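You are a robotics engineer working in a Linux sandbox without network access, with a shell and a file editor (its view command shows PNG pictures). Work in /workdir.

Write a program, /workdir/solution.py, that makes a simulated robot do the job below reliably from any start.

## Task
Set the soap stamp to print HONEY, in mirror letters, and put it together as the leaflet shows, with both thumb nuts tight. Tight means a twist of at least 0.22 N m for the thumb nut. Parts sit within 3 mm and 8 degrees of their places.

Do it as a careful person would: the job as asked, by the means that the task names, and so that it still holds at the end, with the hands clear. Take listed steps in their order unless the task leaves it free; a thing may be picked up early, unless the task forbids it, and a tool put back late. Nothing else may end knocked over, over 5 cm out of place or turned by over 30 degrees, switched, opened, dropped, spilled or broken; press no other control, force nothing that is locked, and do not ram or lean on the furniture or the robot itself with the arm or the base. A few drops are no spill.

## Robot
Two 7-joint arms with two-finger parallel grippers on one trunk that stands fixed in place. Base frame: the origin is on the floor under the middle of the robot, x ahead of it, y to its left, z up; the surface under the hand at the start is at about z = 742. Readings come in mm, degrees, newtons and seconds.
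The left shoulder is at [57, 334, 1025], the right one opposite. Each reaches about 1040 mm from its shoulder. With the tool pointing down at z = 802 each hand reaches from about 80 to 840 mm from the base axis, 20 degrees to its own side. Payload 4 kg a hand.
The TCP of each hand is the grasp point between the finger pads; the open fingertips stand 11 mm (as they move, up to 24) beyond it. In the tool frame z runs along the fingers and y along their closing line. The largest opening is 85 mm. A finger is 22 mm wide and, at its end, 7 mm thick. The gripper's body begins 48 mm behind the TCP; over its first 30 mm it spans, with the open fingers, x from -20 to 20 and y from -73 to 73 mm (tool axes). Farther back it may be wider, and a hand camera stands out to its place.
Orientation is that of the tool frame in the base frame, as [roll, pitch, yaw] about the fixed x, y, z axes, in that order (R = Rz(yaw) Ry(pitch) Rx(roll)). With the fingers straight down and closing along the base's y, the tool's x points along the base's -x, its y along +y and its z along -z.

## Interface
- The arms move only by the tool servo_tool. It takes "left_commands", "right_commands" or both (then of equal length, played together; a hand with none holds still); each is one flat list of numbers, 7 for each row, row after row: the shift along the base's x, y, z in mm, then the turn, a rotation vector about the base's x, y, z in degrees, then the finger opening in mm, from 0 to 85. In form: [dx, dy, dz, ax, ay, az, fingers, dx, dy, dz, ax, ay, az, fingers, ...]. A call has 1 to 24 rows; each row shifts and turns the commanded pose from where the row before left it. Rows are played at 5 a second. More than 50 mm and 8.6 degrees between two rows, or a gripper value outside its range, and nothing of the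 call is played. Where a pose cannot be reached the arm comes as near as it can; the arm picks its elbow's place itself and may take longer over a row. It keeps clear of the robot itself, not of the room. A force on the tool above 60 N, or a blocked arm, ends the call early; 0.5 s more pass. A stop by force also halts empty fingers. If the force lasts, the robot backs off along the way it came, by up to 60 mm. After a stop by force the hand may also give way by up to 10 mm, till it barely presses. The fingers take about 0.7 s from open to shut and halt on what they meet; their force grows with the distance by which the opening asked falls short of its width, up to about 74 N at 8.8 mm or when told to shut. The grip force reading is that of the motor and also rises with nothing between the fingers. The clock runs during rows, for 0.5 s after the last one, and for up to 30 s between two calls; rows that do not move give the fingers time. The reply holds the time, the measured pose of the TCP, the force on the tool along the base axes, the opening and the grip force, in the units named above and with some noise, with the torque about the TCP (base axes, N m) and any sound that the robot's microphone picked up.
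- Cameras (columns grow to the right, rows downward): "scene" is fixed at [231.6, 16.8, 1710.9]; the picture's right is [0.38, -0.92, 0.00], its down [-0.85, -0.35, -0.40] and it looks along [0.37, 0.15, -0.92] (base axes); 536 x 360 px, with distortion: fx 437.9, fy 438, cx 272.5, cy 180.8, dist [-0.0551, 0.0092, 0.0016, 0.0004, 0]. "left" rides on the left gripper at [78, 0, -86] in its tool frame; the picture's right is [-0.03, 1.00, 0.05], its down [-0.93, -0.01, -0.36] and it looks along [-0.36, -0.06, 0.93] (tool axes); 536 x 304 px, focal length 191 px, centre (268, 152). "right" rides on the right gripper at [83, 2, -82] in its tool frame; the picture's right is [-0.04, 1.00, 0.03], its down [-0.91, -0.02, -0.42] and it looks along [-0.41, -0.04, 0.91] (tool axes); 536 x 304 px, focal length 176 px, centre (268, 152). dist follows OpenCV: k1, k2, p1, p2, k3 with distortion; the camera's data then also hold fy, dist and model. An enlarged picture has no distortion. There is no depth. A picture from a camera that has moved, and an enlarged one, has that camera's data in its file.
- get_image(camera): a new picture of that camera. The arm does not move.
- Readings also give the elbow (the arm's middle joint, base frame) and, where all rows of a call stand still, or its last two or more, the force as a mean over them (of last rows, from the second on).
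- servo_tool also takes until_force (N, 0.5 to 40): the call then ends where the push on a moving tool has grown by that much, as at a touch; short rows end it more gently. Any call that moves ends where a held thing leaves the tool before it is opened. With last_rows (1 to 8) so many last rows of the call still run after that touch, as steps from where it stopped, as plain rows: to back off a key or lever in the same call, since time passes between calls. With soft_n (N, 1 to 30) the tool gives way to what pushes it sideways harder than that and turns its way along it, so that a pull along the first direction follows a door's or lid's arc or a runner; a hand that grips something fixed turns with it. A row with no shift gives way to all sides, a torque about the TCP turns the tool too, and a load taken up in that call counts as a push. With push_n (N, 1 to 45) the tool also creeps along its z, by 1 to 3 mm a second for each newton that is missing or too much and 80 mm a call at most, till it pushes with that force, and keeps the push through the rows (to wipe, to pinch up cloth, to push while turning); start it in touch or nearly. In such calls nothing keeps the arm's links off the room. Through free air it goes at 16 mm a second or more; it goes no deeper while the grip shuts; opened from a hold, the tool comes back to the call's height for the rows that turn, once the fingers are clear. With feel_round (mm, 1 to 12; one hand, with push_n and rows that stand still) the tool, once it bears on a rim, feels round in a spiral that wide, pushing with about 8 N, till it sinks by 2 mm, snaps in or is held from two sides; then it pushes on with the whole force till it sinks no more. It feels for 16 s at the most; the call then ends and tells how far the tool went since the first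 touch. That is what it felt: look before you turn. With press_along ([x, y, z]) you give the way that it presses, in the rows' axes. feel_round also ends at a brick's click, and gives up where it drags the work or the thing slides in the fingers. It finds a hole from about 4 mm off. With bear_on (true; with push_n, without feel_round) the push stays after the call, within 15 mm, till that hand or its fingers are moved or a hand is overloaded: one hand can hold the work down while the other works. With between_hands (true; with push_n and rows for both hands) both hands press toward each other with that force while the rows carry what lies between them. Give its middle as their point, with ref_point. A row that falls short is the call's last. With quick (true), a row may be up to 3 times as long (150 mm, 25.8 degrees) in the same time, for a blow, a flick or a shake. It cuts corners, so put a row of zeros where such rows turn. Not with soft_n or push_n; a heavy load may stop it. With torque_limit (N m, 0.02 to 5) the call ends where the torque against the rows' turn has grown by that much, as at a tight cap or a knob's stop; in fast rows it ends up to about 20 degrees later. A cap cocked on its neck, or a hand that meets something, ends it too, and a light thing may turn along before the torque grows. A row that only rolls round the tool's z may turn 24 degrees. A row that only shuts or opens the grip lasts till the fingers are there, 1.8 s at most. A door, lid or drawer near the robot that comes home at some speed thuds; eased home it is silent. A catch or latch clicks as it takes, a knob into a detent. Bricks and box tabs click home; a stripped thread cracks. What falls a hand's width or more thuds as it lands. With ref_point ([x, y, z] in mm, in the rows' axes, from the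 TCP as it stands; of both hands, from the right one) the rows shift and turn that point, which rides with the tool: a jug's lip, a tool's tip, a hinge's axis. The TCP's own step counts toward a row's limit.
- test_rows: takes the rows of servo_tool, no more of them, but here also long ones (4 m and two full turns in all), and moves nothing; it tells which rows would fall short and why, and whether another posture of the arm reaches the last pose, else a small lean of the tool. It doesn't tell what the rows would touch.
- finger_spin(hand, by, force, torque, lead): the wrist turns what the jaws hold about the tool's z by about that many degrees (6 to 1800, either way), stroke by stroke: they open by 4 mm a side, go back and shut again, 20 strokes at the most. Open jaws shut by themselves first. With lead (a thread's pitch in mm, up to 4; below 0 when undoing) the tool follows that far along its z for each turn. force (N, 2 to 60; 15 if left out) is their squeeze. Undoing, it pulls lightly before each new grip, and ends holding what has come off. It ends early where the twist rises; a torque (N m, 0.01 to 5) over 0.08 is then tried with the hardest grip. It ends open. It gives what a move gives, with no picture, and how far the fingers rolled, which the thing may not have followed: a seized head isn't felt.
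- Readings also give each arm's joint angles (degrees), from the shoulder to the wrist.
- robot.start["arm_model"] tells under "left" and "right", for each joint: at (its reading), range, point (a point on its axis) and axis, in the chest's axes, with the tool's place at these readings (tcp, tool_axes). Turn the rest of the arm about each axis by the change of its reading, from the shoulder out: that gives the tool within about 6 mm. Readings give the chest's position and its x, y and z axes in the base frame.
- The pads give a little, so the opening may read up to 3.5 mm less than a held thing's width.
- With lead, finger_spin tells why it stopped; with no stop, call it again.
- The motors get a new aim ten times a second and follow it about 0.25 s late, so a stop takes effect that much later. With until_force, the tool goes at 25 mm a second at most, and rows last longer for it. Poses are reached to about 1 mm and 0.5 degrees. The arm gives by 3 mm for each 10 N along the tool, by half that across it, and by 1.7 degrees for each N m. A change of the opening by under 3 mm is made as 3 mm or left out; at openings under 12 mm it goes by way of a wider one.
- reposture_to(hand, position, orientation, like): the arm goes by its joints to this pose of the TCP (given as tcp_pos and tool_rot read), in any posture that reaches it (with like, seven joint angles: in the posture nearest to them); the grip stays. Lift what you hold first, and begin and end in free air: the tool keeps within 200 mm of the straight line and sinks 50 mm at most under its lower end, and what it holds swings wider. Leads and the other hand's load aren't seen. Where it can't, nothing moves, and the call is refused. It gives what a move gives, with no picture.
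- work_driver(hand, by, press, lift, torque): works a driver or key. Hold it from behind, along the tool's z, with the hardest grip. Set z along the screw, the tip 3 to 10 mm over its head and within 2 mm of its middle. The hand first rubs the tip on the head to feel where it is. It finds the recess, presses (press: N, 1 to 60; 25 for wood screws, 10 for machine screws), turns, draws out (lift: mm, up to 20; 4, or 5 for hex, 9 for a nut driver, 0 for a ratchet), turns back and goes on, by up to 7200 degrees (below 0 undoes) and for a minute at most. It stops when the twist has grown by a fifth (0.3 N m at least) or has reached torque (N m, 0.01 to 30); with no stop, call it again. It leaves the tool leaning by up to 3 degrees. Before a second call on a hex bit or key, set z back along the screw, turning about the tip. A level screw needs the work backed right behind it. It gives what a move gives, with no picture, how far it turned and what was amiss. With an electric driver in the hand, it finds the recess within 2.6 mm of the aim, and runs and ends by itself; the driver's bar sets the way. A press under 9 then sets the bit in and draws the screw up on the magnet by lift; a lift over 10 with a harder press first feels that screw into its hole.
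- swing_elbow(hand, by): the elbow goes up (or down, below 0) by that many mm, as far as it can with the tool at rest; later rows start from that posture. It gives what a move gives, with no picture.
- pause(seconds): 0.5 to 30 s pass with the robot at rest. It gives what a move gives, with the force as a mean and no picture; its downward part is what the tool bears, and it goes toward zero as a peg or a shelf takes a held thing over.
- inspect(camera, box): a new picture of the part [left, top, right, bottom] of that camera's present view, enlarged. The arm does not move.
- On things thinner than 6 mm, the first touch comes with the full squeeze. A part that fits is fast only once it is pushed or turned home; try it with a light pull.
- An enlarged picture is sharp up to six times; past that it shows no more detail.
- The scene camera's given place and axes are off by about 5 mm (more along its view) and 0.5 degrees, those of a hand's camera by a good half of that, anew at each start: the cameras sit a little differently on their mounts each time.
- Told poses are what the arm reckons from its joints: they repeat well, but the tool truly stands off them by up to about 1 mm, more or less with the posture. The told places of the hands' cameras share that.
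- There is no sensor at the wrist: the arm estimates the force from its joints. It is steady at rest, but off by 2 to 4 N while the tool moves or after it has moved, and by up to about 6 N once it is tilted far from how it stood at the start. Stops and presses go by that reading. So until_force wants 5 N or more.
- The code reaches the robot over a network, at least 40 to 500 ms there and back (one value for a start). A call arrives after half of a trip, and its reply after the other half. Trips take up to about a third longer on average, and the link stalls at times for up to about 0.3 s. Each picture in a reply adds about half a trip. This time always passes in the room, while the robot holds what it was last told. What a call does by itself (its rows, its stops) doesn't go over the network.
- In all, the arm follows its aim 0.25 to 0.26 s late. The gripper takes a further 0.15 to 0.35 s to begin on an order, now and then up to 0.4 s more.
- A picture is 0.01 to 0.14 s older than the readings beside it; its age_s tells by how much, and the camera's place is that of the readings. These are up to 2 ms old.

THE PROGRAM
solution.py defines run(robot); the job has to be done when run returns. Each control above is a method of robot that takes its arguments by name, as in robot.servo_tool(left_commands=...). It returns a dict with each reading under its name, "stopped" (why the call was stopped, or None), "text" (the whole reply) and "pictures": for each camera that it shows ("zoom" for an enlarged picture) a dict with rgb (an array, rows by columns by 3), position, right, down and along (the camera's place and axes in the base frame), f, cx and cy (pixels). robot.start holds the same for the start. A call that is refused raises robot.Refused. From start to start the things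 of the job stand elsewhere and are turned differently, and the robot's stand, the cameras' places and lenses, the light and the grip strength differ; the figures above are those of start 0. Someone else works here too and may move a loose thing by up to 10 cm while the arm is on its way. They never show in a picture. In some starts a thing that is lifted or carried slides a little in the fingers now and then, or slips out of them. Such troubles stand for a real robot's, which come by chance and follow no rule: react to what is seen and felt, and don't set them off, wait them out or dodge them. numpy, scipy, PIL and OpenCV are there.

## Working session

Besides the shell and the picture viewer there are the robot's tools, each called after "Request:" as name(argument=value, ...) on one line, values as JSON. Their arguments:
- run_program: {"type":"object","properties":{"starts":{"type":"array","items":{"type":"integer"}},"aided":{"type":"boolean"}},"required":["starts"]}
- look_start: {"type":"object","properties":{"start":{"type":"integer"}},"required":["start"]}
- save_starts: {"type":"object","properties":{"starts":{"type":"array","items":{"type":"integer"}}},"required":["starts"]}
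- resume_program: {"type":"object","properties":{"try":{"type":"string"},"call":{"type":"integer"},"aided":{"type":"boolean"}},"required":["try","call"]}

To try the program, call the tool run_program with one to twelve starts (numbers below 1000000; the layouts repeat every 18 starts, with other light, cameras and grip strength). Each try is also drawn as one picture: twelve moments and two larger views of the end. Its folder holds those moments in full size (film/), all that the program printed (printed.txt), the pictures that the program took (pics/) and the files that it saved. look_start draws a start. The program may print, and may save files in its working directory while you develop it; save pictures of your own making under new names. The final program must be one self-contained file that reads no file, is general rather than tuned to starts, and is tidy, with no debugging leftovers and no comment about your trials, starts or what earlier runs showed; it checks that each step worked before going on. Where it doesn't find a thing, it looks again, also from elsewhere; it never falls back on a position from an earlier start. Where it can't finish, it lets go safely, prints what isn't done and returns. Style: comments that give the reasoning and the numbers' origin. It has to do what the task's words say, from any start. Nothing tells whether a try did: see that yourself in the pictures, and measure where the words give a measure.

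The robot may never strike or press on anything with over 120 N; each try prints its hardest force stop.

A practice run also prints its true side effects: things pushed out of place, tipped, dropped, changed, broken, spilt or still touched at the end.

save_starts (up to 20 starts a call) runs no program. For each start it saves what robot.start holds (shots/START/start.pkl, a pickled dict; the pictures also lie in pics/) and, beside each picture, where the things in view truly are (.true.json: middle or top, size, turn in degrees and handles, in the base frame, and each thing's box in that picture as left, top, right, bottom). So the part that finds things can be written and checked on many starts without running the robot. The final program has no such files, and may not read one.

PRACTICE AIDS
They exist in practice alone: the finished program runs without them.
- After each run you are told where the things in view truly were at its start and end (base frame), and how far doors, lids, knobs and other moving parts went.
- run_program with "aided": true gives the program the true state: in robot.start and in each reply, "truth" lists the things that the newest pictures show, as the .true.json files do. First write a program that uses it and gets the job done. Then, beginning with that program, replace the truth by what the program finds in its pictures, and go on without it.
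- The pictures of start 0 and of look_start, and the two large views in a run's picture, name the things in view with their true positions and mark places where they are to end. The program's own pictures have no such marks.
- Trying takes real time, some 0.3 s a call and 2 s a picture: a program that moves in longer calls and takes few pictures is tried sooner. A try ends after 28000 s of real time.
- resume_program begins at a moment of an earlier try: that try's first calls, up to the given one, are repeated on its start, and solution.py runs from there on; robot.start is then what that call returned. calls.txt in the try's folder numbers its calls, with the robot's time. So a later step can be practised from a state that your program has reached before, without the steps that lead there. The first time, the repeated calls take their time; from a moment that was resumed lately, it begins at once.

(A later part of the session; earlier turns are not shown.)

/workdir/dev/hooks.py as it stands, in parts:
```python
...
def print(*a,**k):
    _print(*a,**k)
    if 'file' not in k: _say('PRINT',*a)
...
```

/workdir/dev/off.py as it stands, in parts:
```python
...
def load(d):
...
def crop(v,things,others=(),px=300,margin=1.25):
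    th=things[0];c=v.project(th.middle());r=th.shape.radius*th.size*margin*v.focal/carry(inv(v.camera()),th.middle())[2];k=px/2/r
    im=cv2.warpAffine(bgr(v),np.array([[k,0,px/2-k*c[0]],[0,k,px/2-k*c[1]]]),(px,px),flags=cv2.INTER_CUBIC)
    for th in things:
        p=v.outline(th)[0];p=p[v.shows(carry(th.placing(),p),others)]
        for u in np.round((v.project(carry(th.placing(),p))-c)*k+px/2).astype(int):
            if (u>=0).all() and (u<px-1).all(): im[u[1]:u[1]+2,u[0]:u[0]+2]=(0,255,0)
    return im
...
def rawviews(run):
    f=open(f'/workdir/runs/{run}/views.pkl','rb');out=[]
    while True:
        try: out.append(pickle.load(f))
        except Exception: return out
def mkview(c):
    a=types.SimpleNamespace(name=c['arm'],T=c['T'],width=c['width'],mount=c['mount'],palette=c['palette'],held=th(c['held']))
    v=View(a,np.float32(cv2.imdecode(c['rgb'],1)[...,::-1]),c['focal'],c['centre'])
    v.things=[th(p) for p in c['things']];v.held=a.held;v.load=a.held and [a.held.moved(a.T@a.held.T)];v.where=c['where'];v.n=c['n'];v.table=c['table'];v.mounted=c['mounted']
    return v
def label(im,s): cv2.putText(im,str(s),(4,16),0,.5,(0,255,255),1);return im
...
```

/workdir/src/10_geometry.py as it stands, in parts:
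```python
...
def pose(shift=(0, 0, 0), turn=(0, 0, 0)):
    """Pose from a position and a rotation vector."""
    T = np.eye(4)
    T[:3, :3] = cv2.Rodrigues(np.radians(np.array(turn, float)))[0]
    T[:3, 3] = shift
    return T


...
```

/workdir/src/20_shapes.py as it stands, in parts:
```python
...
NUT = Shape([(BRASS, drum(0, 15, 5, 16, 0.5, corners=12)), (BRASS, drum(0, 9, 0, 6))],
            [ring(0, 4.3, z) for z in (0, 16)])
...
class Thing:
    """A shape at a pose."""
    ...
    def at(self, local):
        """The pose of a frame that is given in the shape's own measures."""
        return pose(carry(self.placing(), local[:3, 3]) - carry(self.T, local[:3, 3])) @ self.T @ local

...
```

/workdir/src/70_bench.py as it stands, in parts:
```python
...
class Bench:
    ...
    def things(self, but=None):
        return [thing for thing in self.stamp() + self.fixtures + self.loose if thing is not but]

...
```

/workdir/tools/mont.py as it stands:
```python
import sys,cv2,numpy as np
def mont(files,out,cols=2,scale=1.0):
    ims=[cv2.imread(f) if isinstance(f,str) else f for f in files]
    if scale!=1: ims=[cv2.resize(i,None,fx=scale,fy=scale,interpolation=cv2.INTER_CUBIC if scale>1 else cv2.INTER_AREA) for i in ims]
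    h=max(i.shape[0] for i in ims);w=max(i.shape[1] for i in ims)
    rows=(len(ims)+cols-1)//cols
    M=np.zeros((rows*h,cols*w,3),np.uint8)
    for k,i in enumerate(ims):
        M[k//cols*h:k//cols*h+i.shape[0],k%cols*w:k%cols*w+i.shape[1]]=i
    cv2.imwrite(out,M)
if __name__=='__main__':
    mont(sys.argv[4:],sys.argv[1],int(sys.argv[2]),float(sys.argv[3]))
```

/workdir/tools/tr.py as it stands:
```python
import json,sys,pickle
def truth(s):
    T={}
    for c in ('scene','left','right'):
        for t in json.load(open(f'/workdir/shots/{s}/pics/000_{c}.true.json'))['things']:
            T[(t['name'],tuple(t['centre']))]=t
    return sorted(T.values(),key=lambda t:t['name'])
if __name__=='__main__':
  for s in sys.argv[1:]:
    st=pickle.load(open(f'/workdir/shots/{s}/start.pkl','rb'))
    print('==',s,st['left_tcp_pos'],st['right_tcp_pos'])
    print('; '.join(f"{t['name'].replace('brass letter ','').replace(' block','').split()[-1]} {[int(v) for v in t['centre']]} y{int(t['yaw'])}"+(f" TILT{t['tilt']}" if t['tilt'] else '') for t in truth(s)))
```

View /workdir/runs/016_start25/film.png

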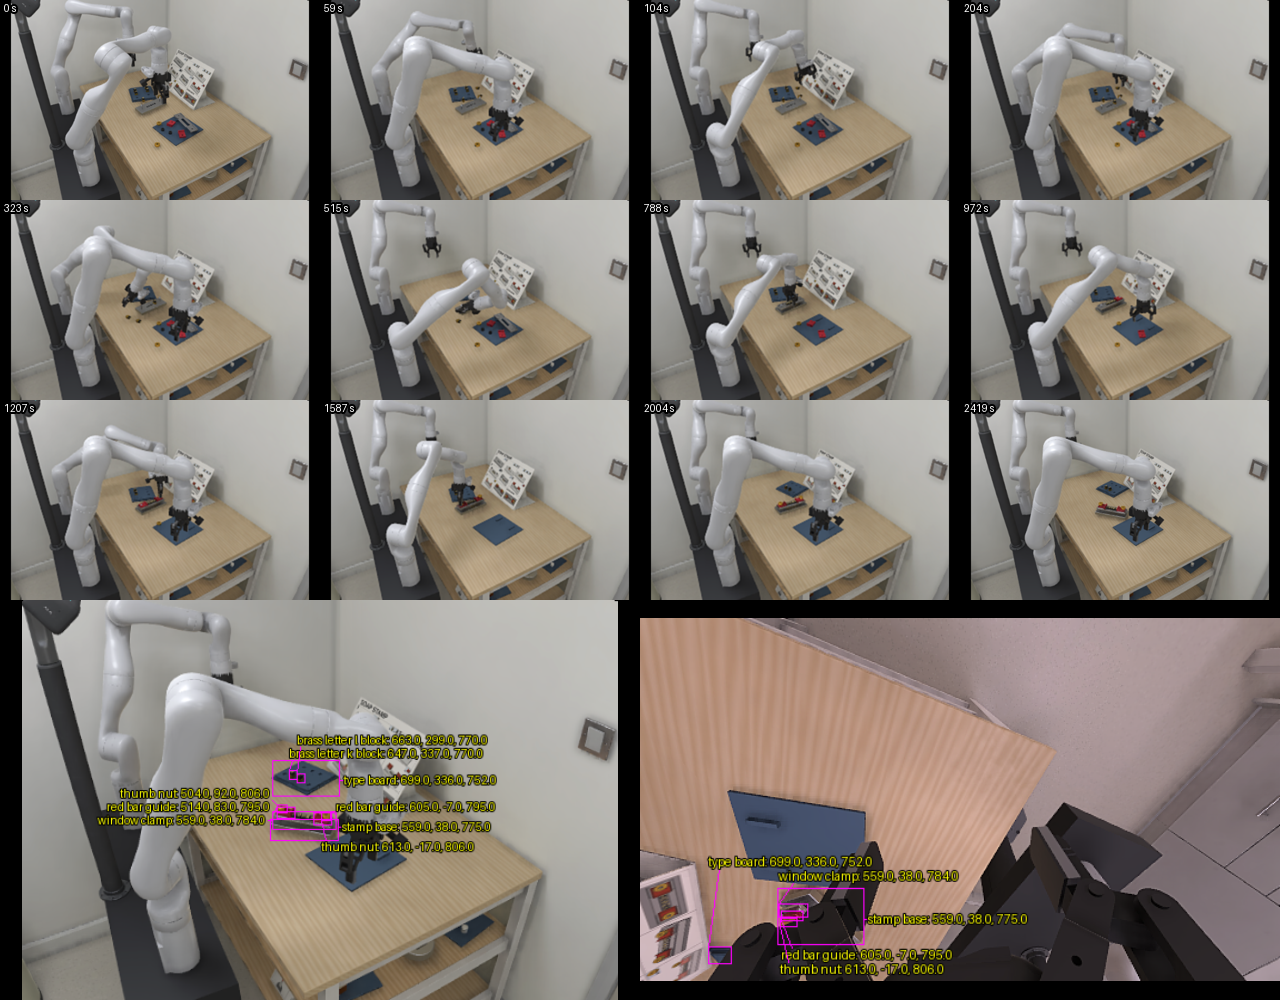

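```bash
cd /workdir && grep -A12 STOCK runs/016_start25/log.txt | grep "STOCK\|type_b\|^    nut\|^    base" | tail -28 | cut -c1-70 | paste - - - - | sed 's/  */ /g; s/STOCK.*wall//'; python - <<'E'
import pickle,numpy as np
for r,lo,hi in ((25,940,944),(25,1008,1012),(25,1155,1160),(25,1858,1862),(51,735,737)):
    st,L=pickle.load(open(f'/workdir/runs/016_start{r}/rec.pkl','rb'))
    for k,name,a,rep in L:
        if lo<=k<=hi:
            h=a.get('hand') or ('left' if 'left_commands' in a else 'right')
            print(k,'%.0f'%rep['t'],name[:6],h[0],a.get('by'),rep[h+'_tcp_pos'],rep[h+'_tool_rot'],rep[h+'_gripper_width'],rep[h+'_wrist_force'],rep[h+'_torque'],rep[h+'_joint angles'][6])
    print()
exec(open('/workdir/dev/off.py').read())
ims=[]
for run,ks in (('016_start25',(129,137,150,213)),('016_start23',(101,109))):
    R=rawviews(run)
    for k in ks:
        v=mkview(R[k]);b=v.things[0];x=-74 if v.mounted==10 else 74
        n=Thing(NUT,b.at(pose([x,0,51])),b.size);ims.append(label(crop(v,[n],px=260,margin=2),k))
cv2.imwrite('/workdir/pics/g.png',np.hstack(ims))
E
```

```text
 base [583.8 106.9 775.2] y-168.3 t0.0 s0.00	 type_board [597.7 299.7 749.3] y78.2 t0.0 s0.42	 nut [ 455.5 -261.8 751. ] y6.6 t0.0 s0.71	 nut [545.7 -98.3 759. ] y13.1 t0.0 s0.67
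[1152 1688 v149]  662	 base [581.4 106.3 775.2] y-170.3 t0.0 s0.00	 type_board [596.9 299.3 749.6] y78.0 t0.0 s0.45	 nut [505.7 93.4 805.2] y-154.1 t0.0 s0.62
[1300 1854 v162]  662	 base [580.4 100.5 775.2] y-176.5 t0.0 s0.00	 type_board [699.4 335.1 748.4] y-68.6 t0.0 s0.53	 nut [842. 70. 791.5] y155.7 t66.1 s0.21
[1441 1973 v175]  662	 base [580.5 100.9 775.2] y-176.7 t0.0 s0.00	 type_board [698.4 335.2 749.4] y-68.8 t0.0 s0.51	 nut [849. -10.1 784.5] y-161.3 t73.6 s0.22
[1577 2080 v187]  662	 base [580.8 101. 775.2] y-176.8 t0.0 s0.00	 type_board [698.4 335. 749.2] y-68.7 t0.0 s0.49	 nut [847.4 -9.7 786.6] y-157.5 t62.0 s0.23
[1713 2187 v199]  662	 base [581. 101.1 775.2] y-176.9 t0.0 s0.00	 type_board [699.3 335.1 748.6] y-68.7 t0.0 s0.50	 nut [846.1 -8.9 788.5] y168.9 t72.6 s0.20
[1854 2311 v212]  662	 base [580.9 100.5 775.2] y-177.4 t0.0 s0.00	 type_board [697.8 335.1 750.4] y-68.7 t0.0 s0.50	 nut [503.8 96.5 805. ] y158.0 t0.0 s0.72
940 1207 finger l 720 [659.7, 123.0, 832.6] [-179.8, -0.5, 160.9] 45.1 [0.1, 0.8, -0.9] [-0.34, -0.34, 0.06] 161.9
941 1270 finger l 720 [659.6, 122.9, 829.7] [-179.6, -0.3, 160.8] 45.1 [0.0, -0.6, 1.3] [-0.07, -0.31, -0.03] 162.2
942 1296 finger l 720 [659.2, 122.5, 829.6] [179.6, 0.3, -83.4] 45.6 [0.7, 0.3, 0.2] [-0.31, -0.18, -0.13] 57.4
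943 1310 finger l 15 [659.1, 122.4, 829.3] [179.4, 0.1, -88.2] 45.6 [-0.6, 0.0, -0.4] [-0.19, -0.41, -0.16] 61.8
944 1311 servo_ l None [659.0, 122.2, 868.7] [179.4, 0.1, -88.2] 38.3 [-0.1, 0.7, -0.4] [-0.23, -0.2, -0.28] 62.3

1008 1498 servo_ r None [507.5, 93.6, 832.8] [180.0, 0.0, -139.6] 38.3 [0.2, 1.1, 0.9] [-0.19, 0.0, 0.05] -165.9
1009 1560 finger r 720 [507.8, 93.9, 831.4] [179.7, -0.5, -139.8] 45.1 [-0.5, 0.5, 0.3] [-0.01, -0.09, 0.04] -165.8
1010 1586 finger r 720 [507.0, 94.1, 831.2] [-179.3, 0.3, -28.1] 45.6 [-0.8, 1.4, -0.6] [-0.05, 0.03, 0.05] -67.0
1011 1600 finger r 15 [506.2, 93.5, 830.4] [-179.3, 0.4, -29.9] 45.1 [-0.9, 1.8, -0.3] [-0.29, -0.07, -0.11] -68.4
1012 1602 servo_ r None [505.8, 94.5, 870.4] [-179.3, 0.4, -29.9] 38.3 [-1.1, 0.3, -0.3] [-0.1, -0.17, 0.04] -68.9

1155 1716 servo_ l None [505.1, 93.6, 849.4] [180.0, 0.2, -50.4] 38.1 [-0.1, 1.1, 0.8] [-0.39, -0.34, 0.16] 7.5
1156 1718 servo_ l None [505.8, 93.3, 835.6] [-179.8, -0.3, -49.9] 38.3 [0.3, 0.0, 0.8] [-0.18, -0.29, 0.2] 6.5
1157 1720 servo_ l None [505.5, 93.1, 830.2] [179.8, -0.2, -50.3] 38.3 [0.0, 0.6, 0.7] [-0.04, -0.26, 0.15] 7.1
1158 1762 finger l 720 [504.3, 97.4, 831.3] [179.8, -0.4, -50.6] 45.1 [-0.8, 0.1, 0.5] [-0.2, -0.44, -0.02] 11.6
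1159 1768 finger l 15 [503.4, 96.9, 832.4] [179.8, -0.3, -65.4] 45.1 [-0.4, 0.2, -1.4] [-0.31, -0.38, -0.19] 23.6
1160 1769 servo_ l None [503.9, 96.9, 872.2] [179.8, -0.3, -65.4] 38.1 [0.1, 1.2, -0.9] [-0.17, -0.34, -0.19] 24.9

1858 2351 servo_ l None [504.8, 96.7, 834.9] [179.8, 0.1, -27.3] 38.1 [0.0, -0.5, 0.5] [-0.09, -0.22, 0.02] -15.8
1859 2352 servo_ l None [503.9, 96.8, 829.7] [179.8, 0.1, -27.2] 38.3 [0.6, 1.4, 0.7] [-0.24, -0.02, -0.04] -16.0
1860 2394 finger l 720 [505.0, 98.8, 831.1] [-179.9, -0.3, -70.4] 44.8 [-0.1, 0.0, -0.3] [-0.14, -0.42, -0.13] 25.8
1861 2409 finger l 15 [503.6, 98.1, 831.7] [179.9, -0.1, -85.9] 45.1 [0.5, 0.3, -0.4] [-0.34, -0.17, -0.12] 38.5
1862 2410 servo_ l None [503.3, 97.8, 872.7] [179.9, -0.2, -85.9] 38.1 [0.2, -0.3, -1.4] [-0.07, -0.2, -0.25] 40.2

735 1091 finger l 720 [479.0, 116.4, 831.6] [179.8, -0.5, -170.7] 42.4 [0.7, 0.1, -0.1] [0.13, 0.06, 0.0] 111.9
736 1097 finger l 15 [479.1, 116.4, 831.6] [179.9, -0.4, 174.5] 42.8 [0.1, -1.1, -0.1] [0.23, 0.12, -0.01] 124.2
737 1098 servo_ l None [478.8, 116.1, 871.4] [179.9, -0.4, 174.5] 36.0 [0.8, -0.5, -0.9] [0.2, 0.11, 0.0] 126.6
```

```bash
cd /workdir && cat > dev/xa.py <<'E'
import numpy as np
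def run(robot):
    st=robot.start
    h=min(('left','right'),key=lambda h:st[h+'_tcp_pos'][2]);P=np.array(st[h+'_tcp_pos']);F=open('log.txt','w')
    def tr(tag,r):
        t=robot.get_image(camera=h)['truth']
        n=min((x for x in t if 'nut' in x['name']),key=lambda x:np.linalg.norm(np.array(x['centre'][:2])-P[:2]),default=None)
        b=[x for x in t if 'base' in x['name']]
        print(tag,'z',r[h+'_tcp_pos'][2],'yaw',r[h+'_tool_rot'][2],'w',r[h+'_gripper_width'],'Fz',r[h+'_wrist_force'][2],'Tz',r[h+'_torque'][2],'| nut',n and (n['centre'][2],n['yaw']),'base',b and b[0]['yaw'],(r['stopped'] or '')[:90],file=F,flush=True)
    def play(rows,**k): return robot.servo_tool(**{h+'_commands':[float(v) for r in rows for v in r]},**k)
    def turn(d,n,o,dz=0): return [[0,0,dz/n,0,0,d/n,o]]*n
    tr('start',st)
    tr('spin',robot.finger_spin(hand=h,by=720,force=20,torque=.08,lead=1.25))
    tr('back',play(turn(40,4,42)+turn(0,3,42)))
    for i in range(5): tr('free',play(turn(-2,1,42)+turn(0,3,42)))
    tr('grip',play(turn(0,4,0)))
    for i in range(18): tr('turn',play(turn(-2,1,0)+turn(0,3,0)))
    tr('press',play(turn(0,6,0,-8)+turn(0,3,0)))
    for i in range(8): tr('turn',play(turn(-2,1,0)+turn(0,3,0),push_n=25))
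    tr('open',play(turn(0,4,42)))
E
cp dev/xa.py solution.py
```

```text
(no output)
```

Request:
resume_program(try="016_start25", call=941, aided=true)

```text
start 25: the program ran to its end; ended at 1358 s after 73 calls; force stops 0; side effects: the hand isn't clear of stamp nut1; picture: runs/017_start25/film.png
truly, at the start (base frame, mm): stamp base middle [584.0, 107.0, 775.0], turned 12.0 degrees; brass letter h block middle [638.0, 292.0, 770.0], turned 78.0 degrees; brass letter o block middle [699.0, 205.0, 751.0], turned -161.0 degrees; brass letter n block middle [565.0, 199.0, 762.0], turned -179.0 degrees; brass letter e block middle [737.0, 322.0, 751.0], turned 123.0 degrees; brass letter y block middle [646.0, 333.0, 770.0], turned -102.0 degrees; window clamp middle [693.0, -165.0, 768.0], turned 92.0 degrees; black spacer middle [541.0, -157.0, 758.0], turned 4.0 degrees; red bar guide middle [614.0, -128.0, 761.0], turned 32.0 degrees; black spacer middle [568.0, -204.0, 758.0], turned 51.0 degrees; red bar guide middle [621.0, -248.0, 761.0], turned -108.0 degrees; thumb nut middle [545.0, -98.0, 759.0], turned -18.0 degrees; thumb nut middle [456.0, -260.0, 752.0], turned -55.0 degrees; brass letter l block middle [547.0, 290.0, 770.0], turned 78.0 degrees; brass letter k block middle [556.0, 330.0, 770.0], turned -102.0 degrees; type board middle [597.0, 300.0, 752.0], turned -102.0 degrees
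truly, at the end (base frame, mm): stamp base middle [585.0, 120.0, 775.0], turned 1.0 degrees; brass letter h block middle [554.0, 120.0, 775.0], turned -179.0 degrees; brass letter o block middle [569.0, 120.0, 775.0], turned 1.0 degrees; brass letter n block middle [585.0, 120.0, 775.0], turned -179.0 degrees; brass letter e block middle [600.0, 121.0, 775.0], turned -179.0 degrees; brass letter y block middle [616.0, 121.0, 775.0], turned -179.0 degrees; window clamp middle [585.0, 121.0, 785.0], turned 1.0 degrees; red bar guide middle [649.0, 122.0, 795.0], turned 1.0 degrees; red bar guide middle [521.0, 120.0, 796.0], turned -179.0 degrees; thumb nut middle [545.0, -98.0, 759.0], turned -18.0 degrees; thumb nut middle [662.0, 122.0, 806.0], turned -168.0 degrees; type board middle [597.0, 300.0, 752.0], turned -102.0 degrees; brass letter l block middle [547.0, 290.0, 770.0], turned 78.0 degrees; stamp leaflet middle [905.0, 168.0, 879.0], turned -86.0 degrees; brass letter k block middle [556.0, 330.0, 770.0], turned -102.0 degrees; fittings board middle [634.0, -179.0, 753.0], turned -77.0 degrees
```

```bash
cd /workdir && cat runs/017_start25/log.txt
```

```text
start z 829.8 yaw 160.8 w 45.1 Fz 1.3 Tz -0.03 | nut (806.0, -19.0) base 12.0 
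spin z 830.0 yaw -70.1 w 45.6 Fz 0.8 Tz -0.03 | nut (806.0, -130.0) base 12.0 the twist at the wrist rose to the torque asked for
back z 830.1 yaw -30.3 w 42.4 Fz -0.7 Tz -0.23 | nut (806.0, -130.0) base 12.0 
free z 830.0 yaw -32.1 w 42.4 Fz 0.2 Tz -0.07 | nut (806.0, -130.0) base 12.0 
free z 829.9 yaw -34.1 w 42.4 Fz 0.2 Tz -0.24 | nut (806.0, -130.0) base 12.0 
free z 829.9 yaw -35.9 w 42.4 Fz -0.2 Tz -0.18 | nut (806.0, -130.0) base 12.0 
free z 829.9 yaw -37.9 w 42.4 Fz 0.7 Tz -0.1 | nut (806.0, -130.0) base 12.0 
free z 829.9 yaw -40.1 w 42.4 Fz 0.8 Tz 0.01 | nut (806.0, -130.0) base 12.0 
grip z 830.2 yaw -40.1 w 31.3 Fz 0.6 Tz -0.02 | nut (806.0, -130.0) base 12.0 
turn z 830.1 yaw -42.0 w 31.3 Fz -0.2 Tz -0.21 | nut (806.0, -132.0) base 12.0 
turn z 830.1 yaw -44.1 w 31.3 Fz -0.1 Tz -0.13 | nut (806.0, -134.0) base 12.0 
turn z 830.1 yaw -45.9 w 31.3 Fz 0.6 Tz -0.1 | nut (806.0, -136.0) base 12.0 
turn z 830.1 yaw -48.1 w 31.3 Fz -0.2 Tz 0.41 | nut (806.0, -138.0) base 12.0 
turn z 830.1 yaw -50.0 w 31.3 Fz -0.5 Tz 0.17 | nut (806.0, -140.0) base 12.0 
turn z 830.1 yaw -52.1 w 31.3 Fz 0.5 Tz 0.47 | nut (806.0, -142.0) base 12.0 
turn z 830.0 yaw -54.0 w 31.3 Fz 0.8 Tz -0.29 | nut (806.0, -144.0) base 11.0 
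turn z 830.0 yaw -55.9 w 31.3 Fz 0.4 Tz 0.61 | nut (806.0, -146.0) base 11.0 
turn z 829.9 yaw -57.8 w 31.3 Fz 2.6 Tz -0.29 | nut (806.0, -147.0) base 11.0 
turn z 829.8 yaw -59.8 w 31.3 Fz 1.5 Tz 0.24 | nut (806.0, -149.0) base 11.0 
turn z 829.8 yaw -61.6 w 31.3 Fz 1.8 Tz -0.19 | nut (806.0, -151.0) base 11.0 
turn z 829.7 yaw -63.6 w 31.3 Fz 0.3 Tz 0.46 | nut (806.0, -152.0) base 10.0 
turn z 829.6 yaw -65.7 w 31.3 Fz 0.9 Tz 0.2 | nut (806.0, -154.0) base 9.0 
turn z 829.5 yaw -67.6 w 31.3 Fz 1.3 Tz 0.54 | nut (806.0, -156.0) base 9.0 
turn z 829.6 yaw -69.6 w 31.3 Fz 1.7 Tz 0.18 | nut (806.0, -157.0) base 8.0 
turn z 829.5 yaw -71.7 w 31.3 Fz -0.3 Tz 0.34 | nut (806.0, -159.0) base 6.0 
turn z 829.5 yaw -73.7 w 31.3 Fz -0.9 Tz 0.03 | nut (806.0, -160.0) base 5.0 
turn z 829.6 yaw -75.6 w 31.3 Fz 0.5 Tz -0.19 | nut (806.0, -162.0) base 4.0 
press z 829.4 yaw -76.1 w 31.3 Fz 9.8 Tz -0.15 | nut (806.0, -162.0) base 4.0 
turn z 829.2 yaw -77.6 w 30.8 Fz 23.5 Tz 0.52 | nut (806.0, -163.0) base 3.0 
turn z 828.9 yaw -79.4 w 30.8 Fz 25.5 Tz 0.24 | nut (806.0, -163.0) base 3.0 
turn z 828.7 yaw -81.5 w 30.8 Fz 24.8 Tz 0.28 | nut (806.0, -163.0) base 3.0 
turn z 828.5 yaw -83.4 w 30.8 Fz 25.4 Tz 0.47 | nut (806.0, -164.0) base 3.0 
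turn z 828.4 yaw -85.5 w 30.5 Fz 23.2 Tz 0.56 | nut (806.0, -164.0) base 3.0 
turn z 828.2 yaw -87.5 w 30.5 Fz 24.1 Tz 0.51 | nut (806.0, -165.0) base 3.0 
turn z 828.0 yaw -89.3 w 30.5 Fz 24.3 Tz 0.43 | nut (806.0, -166.0) base 2.0 
turn z 827.8 yaw -91.3 w 30.5 Fz 24.5 Tz 0.85 | nut (806.0, -168.0) base 1.0 
open z 827.8 yaw -91.4 w 42.1 Fz 0.4 Tz 0.07 | nut (806.0, -168.0) base 1.0 
```

```bash
cd /workdir && python - <<'E'
s=open('dev/xa.py').read()
s=s[:s.index("    tr('start',st)")]+'''    def mean(tag,n=14):
        R=[robot.pause(seconds=.5) for i in range(n)];q=[r[h+'_torque'][2] for r in R]
        tr('%s mean %.2f sd %.2f'%(tag,np.mean(q),np.std(q)),R[-1])
    tr('spin',robot.finger_spin(hand=h,by=720,force=20,torque=.08,lead=1.25))
    play(turn(40,4,42));play(turn(-10,3,42));mean('free')
    play(turn(0,4,0));mean('grip')
    r=play(turn(0,10,0),push_n=25,bear_on=True);tr('press',r);mean('press')
    for i in range(9):
        r=play(turn(-4,3,0),push_n=25,bear_on=True);mean('turn')
    print(r['text'],file=F)
    tr('open',play(turn(0,4,42)));mean('free')
'''
open('dev/xb.py','w').write(s)
E
cp dev/xb.py solution.py
```

```text
(no output)
```

Request:
resume_program(try="016_start25", call=941, aided=true)

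```text
start 25: the program ran to its end; ended at 1527 s after 213 calls; force stops 0; side effects: stamp guide0 is still touched; stamp nut1 is still touched; picture: runs/018_start25/film.png
truly, at the start (base frame, mm): stamp base middle [584.0, 107.0, 775.0], turned 12.0 degrees; brass letter h block middle [638.0, 292.0, 770.0], turned 78.0 degrees; brass letter o block middle [699.0, 205.0, 751.0], turned -161.0 degrees; brass letter n block middle [565.0, 199.0, 762.0], turned -179.0 degrees; brass letter e block middle [737.0, 322.0, 751.0], turned 123.0 degrees; brass letter y block middle [646.0, 333.0, 770.0], turned -102.0 degrees; window clamp middle [693.0, -165.0, 768.0], turned 92.0 degrees; black spacer middle [541.0, -157.0, 758.0], turned 4.0 degrees; red bar guide middle [614.0, -128.0, 761.0], turned 32.0 degrees; black spacer middle [568.0, -204.0, 758.0], turned 51.0 degrees; red bar guide middle [621.0, -248.0, 761.0], turned -108.0 degrees; thumb nut middle [545.0, -98.0, 759.0], turned -18.0 degrees; thumb nut middle [456.0, -260.0, 752.0], turned -55.0 degrees; brass letter l block middle [547.0, 290.0, 770.0], turned 78.0 degrees; brass letter k block middle [556.0, 330.0, 770.0], turned -102.0 degrees; type board middle [597.0, 300.0, 752.0], turned -102.0 degrees
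truly, at the end (base frame, mm): stamp base middle [586.0, 108.0, 775.0], turned 10.0 degrees; brass letter h block middle [555.0, 102.0, 775.0], turned -170.0 degrees; brass letter o block middle [570.0, 105.0, 775.0], turned 10.0 degrees; brass letter n block middle [586.0, 108.0, 775.0], turned -170.0 degrees; brass letter e block middle [601.0, 111.0, 775.0], turned -170.0 degrees; brass letter y block middle [616.0, 114.0, 775.0], turned -170.0 degrees; window clamp middle [586.0, 108.0, 785.0], turned 10.0 degrees; red bar guide middle [649.0, 120.0, 795.0], turned 11.0 degrees; red bar guide middle [522.0, 97.0, 796.0], turned -170.0 degrees; thumb nut middle [545.0, -98.0, 759.0], turned -18.0 degrees; thumb nut middle [661.0, 122.0, 806.0], turned -153.0 degrees; type board middle [597.0, 300.0, 752.0], turned -102.0 degrees; brass letter l block middle [547.0, 290.0, 770.0], turned 78.0 degrees; brass letter k block middle [556.0, 330.0, 770.0], turned -102.0 degrees; stamp leaflet middle [905.0, 168.0, 879.0], turned -86.0 degrees; fittings board middle [634.0, -179.0, 753.0], turned -77.0 degrees
```

```bash
cd /workdir && cat runs/018_start25/log.txt | grep -v "^right\|^chest" | cut -c1-200
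```

```text
spin z 830.3 yaw -66.8 w 45.6 Fz -0.4 Tz -0.08 | nut (806.0, -127.0) base 12.0 the twist at the wrist rose to the torque asked for
free mean -0.26 sd 0.01 z 830.3 yaw -36.6 w 42.4 Fz 1.2 Tz -0.25 | nut (806.0, -127.0) base 12.0 
grip mean -0.21 sd 0.06 z 830.4 yaw -36.6 w 31.3 Fz 3.0 Tz -0.13 | nut (806.0, -127.0) base 12.0 
press z 830.4 yaw -36.6 w 31.3 Fz 25.4 Tz -0.27 | nut (806.0, -127.0) base 12.0 
press mean -0.18 sd 0.09 z 830.3 yaw -36.6 w 31.3 Fz 26.1 Tz -0.15 | nut (806.0, -127.0) base 12.0 
turn mean 0.10 sd 0.04 z 830.2 yaw -40.7 w 31.3 Fz 23.7 Tz 0.1 | nut (806.0, -131.0) base 11.0 
turn mean -0.09 sd 0.14 z 830.0 yaw -44.7 w 31.3 Fz 26.1 Tz -0.12 | nut (806.0, -135.0) base 11.0 
turn mean 0.03 sd 0.22 z 829.4 yaw -48.6 w 31.3 Fz 24.0 Tz 0.02 | nut (806.0, -139.0) base 11.0 
turn mean 0.10 sd 0.24 z 828.6 yaw -52.6 w 31.3 Fz 25.0 Tz -0.22 | nut (806.0, -143.0) base 11.0 
turn mean 0.04 sd 0.25 z 827.8 yaw -56.6 w 31.3 Fz 22.3 Tz 0.39 | nut (806.0, -146.0) base 11.0 
turn mean 0.02 sd 0.23 z 826.4 yaw -60.8 w 31.3 Fz 25.6 Tz -0.29 | nut (806.0, -149.0) base 11.0 
turn mean 0.05 sd 0.26 z 824.8 yaw -64.9 w 31.3 Fz 24.3 Tz -0.11 | nut (806.0, -152.0) base 11.0 
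turn mean -0.04 sd 0.23 z 822.9 yaw -69.0 w 30.8 Fz 22.7 Tz -0.08 | nut (806.0, -154.0) base 10.0 
turn mean -0.06 sd 0.19 z 821.1 yaw -73.2 w 30.5 Fz 22.5 Tz 0.01 | nut (806.0, -153.0) base 10.0 
t: 1492.8
left_tcp_pos: [661.8, 120.5, 822.5]
left_tool_rot: [-179.5, 0.2, -71.9]
left_wrist_force: [-6.7, 0.6, 24.8]
left_still pressing with: 25
left_torque: [-0.28, -0.15, 0.42]
left_gripper_width: 30.8
left_grasp_force: 95.5
left_joint angles: [14.5, 56.8, -11.6, 57.6, 11.1, 66.2, 46.6]
left_elbow: [401.7, 248.1, 1256.2]
left joints allow a turn about the tool's z of: [150.0, -250.0]
open z 815.4 yaw -73.0 w 42.9 Fz 18.3 Tz -0.06 | nut (806.0, -153.0) base 10.0 
free mean -0.04 sd 0.01 z 815.3 yaw -72.9 w 42.9 Fz 18.1 Tz -0.04 | nut (806.0, -153.0) base 10.0 
```

```bash
cd /workdir && python - <<'E'
s=open('dev/xa.py').read()
s=s[:s.index("    tr('start',st)")]+'''    def nip(q,by=-36,back=30):
        play(turn(back,4,42));r=play(turn(0,3,0));y=r[h+'_tool_rot'][2]
        r=play(turn(0,4,0)+turn(by,20,0),push_n=20,torque_limit=q)
        tr('nip %.2f rolled %.1f'%(q,(r[h+'_tool_rot'][2]-y+180)%360-180),r);r=play(turn(0,3,42));tr('  open',r)
        play(turn(0,2,42,P[2]-r[h+'_tcp_pos'][2]))
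    tr('spin',robot.finger_spin(hand=h,by=720,force=20,torque=.08,lead=1.25))
    nip(.4);nip(.4);nip(3,60,-60)
    tr('spin',robot.finger_spin(hand=h,by=120,force=20,torque=.08,lead=1.25))
    for q in(.15,.22,.3,.4,.5): nip(q,back=0)
    play(turn(0,5,42,50))
'''
open('dev/xc.py','w').write(s)
E
cp dev/xc.py solution.py
```

```text
(no output)
```

Request:
resume_program(try="016_start25", call=941, aided=true)

```text
start 25: the program ran to its end; ended at 1390 s after 61 calls; force stops 0; side effects: none; picture: runs/019_start25/film.png
truly, at the start (base frame, mm): stamp base middle [584.0, 107.0, 775.0], turned 12.0 degrees; brass letter h block middle [638.0, 292.0, 770.0], turned 78.0 degrees; brass letter o block middle [699.0, 205.0, 751.0], turned -161.0 degrees; brass letter n block middle [565.0, 199.0, 762.0], turned -179.0 degrees; brass letter e block middle [737.0, 322.0, 751.0], turned 123.0 degrees; brass letter y block middle [646.0, 333.0, 770.0], turned -102.0 degrees; window clamp middle [693.0, -165.0, 768.0], turned 92.0 degrees; black spacer middle [541.0, -157.0, 758.0], turned 4.0 degrees; red bar guide middle [614.0, -128.0, 761.0], turned 32.0 degrees; black spacer middle [568.0, -204.0, 758.0], turned 51.0 degrees; red bar guide middle [621.0, -248.0, 761.0], turned -108.0 degrees; thumb nut middle [545.0, -98.0, 759.0], turned -18.0 degrees; thumb nut middle [456.0, -260.0, 752.0], turned -55.0 degrees; brass letter l block middle [547.0, 290.0, 770.0], turned 78.0 degrees; brass letter k block middle [556.0, 330.0, 770.0], turned -102.0 degrees; type board middle [597.0, 300.0, 752.0], turned -102.0 degrees
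truly, at the end (base frame, mm): stamp base middle [587.0, 107.0, 775.0], turned 10.0 degrees; brass letter h block middle [556.0, 102.0, 775.0], turned -170.0 degrees; brass letter o block middle [571.0, 105.0, 775.0], turned 10.0 degrees; brass letter n block middle [587.0, 108.0, 775.0], turned -170.0 degrees; brass letter e block middle [602.0, 110.0, 775.0], turned -170.0 degrees; brass letter y block middle [617.0, 112.0, 775.0], turned -170.0 degrees; window clamp middle [587.0, 107.0, 785.0], turned 10.0 degrees; red bar guide middle [650.0, 118.0, 795.0], turned 9.0 degrees; red bar guide middle [523.0, 96.0, 796.0], turned -170.0 degrees; thumb nut middle [545.0, -98.0, 759.0], turned -18.0 degrees; thumb nut middle [662.0, 120.0, 806.0], turned -150.0 degrees; type board middle [597.0, 300.0, 752.0], turned -102.0 degrees; brass letter l block middle [547.0, 290.0, 770.0], turned 78.0 degrees; stamp leaflet middle [905.0, 168.0, 879.0], turned -86.0 degrees; brass letter k block middle [556.0, 330.0, 770.0], turned -102.0 degrees; fittings board middle [634.0, -179.0, 753.0], turned -77.0 degrees
```

```bash
cd /workdir && cat runs/019_start25/log.txt | cut -c1-200
```

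```text
spin z 830.3 yaw -66.8 w 45.6 Fz -0.4 Tz -0.08 | nut (806.0, -127.0) base 12.0 the twist at the wrist rose to the torque asked for
nip 0.40 rolled -16.4 z 830.5 yaw -53.2 w 31.3 Fz 2.8 Tz -0.22 | nut (806.0, -143.0) base 11.0 stopped in row 14 (left hand): the torque grew by the amount asked; the commanded pose is 
  open z 830.4 yaw -53.0 w 42.4 Fz 1.2 Tz -0.17 | nut (806.0, -143.0) base 11.0 
nip 0.40 rolled -1.2 z 829.5 yaw -24.3 w 31.3 Fz 0.1 Tz -0.08 | nut (806.0, -144.0) base 11.0 stopped in row 7 (left hand): the torque grew by the amount asked; the commanded pose is n
  open z 829.5 yaw -24.0 w 42.4 Fz -0.1 Tz -0.11 | nut (806.0, -144.0) base 11.0 
nip 3.00 rolled 59.8 z 829.2 yaw -24.2 w 31.3 Fz 20.4 Tz -0.17 | nut (806.0, -84.0) base 11.0 
  open z 829.2 yaw -24.0 w 42.4 Fz -0.3 Tz -0.12 | nut (806.0, -84.0) base 11.0 
spin z 820.8 yaw -64.0 w 45.1 Fz 0.4 Tz 0.14 | nut (806.0, -124.0) base 11.0 the twist at the wrist rose to the torque asked for
nip 0.15 rolled -4.6 z 821.3 yaw -68.6 w 31.3 Fz 2.5 Tz 0.04 | nut (806.0, -129.0) base 11.0 stopped in row 8 (left hand): the torque grew by the amount asked; the commanded pose is n
  open z 821.2 yaw -68.5 w 42.1 Fz -0.1 Tz 0.04 | nut (806.0, -129.0) base 11.0 
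nip 0.22 rolled -9.1 z 829.4 yaw -77.6 w 31.3 Fz 0.6 Tz -0.03 | nut (806.0, -138.0) base 11.0 stopped in row 11 (left hand): the torque grew by the amount asked; the commanded pose is 
  open z 829.4 yaw -77.4 w 42.4 Fz 0.2 Tz 0.0 | nut (806.0, -138.0) base 11.0 
nip 0.30 rolled -2.4 z 829.3 yaw -79.7 w 31.3 Fz 0.7 Tz 0.0 | nut (806.0, -140.0) base 11.0 stopped in row 7 (left hand): the torque grew by the amount asked; the commanded pose is n
  open z 829.2 yaw -79.6 w 42.4 Fz 0.7 Tz 0.02 | nut (806.0, -140.0) base 11.0 
nip 0.40 rolled -9.7 z 828.9 yaw -89.2 w 31.3 Fz 0.3 Tz -0.27 | nut (806.0, -149.0) base 10.0 stopped in row 11 (left hand): the torque grew by the amount asked; the commanded pose is 
  open z 828.9 yaw -89.1 w 42.4 Fz 0.9 Tz -0.28 | nut (806.0, -149.0) base 10.0 
nip 0.50 rolled -1.9 z 829.6 yaw -91.0 w 31.3 Fz 0.4 Tz 0.13 | nut (806.0, -150.0) base 10.0 stopped in row 7 (left hand): the torque grew by the amount asked; the commanded pose is n
  open z 829.6 yaw -90.8 w 42.4 Fz 0.2 Tz 0.0 | nut (806.0, -150.0) base 10.0 
```

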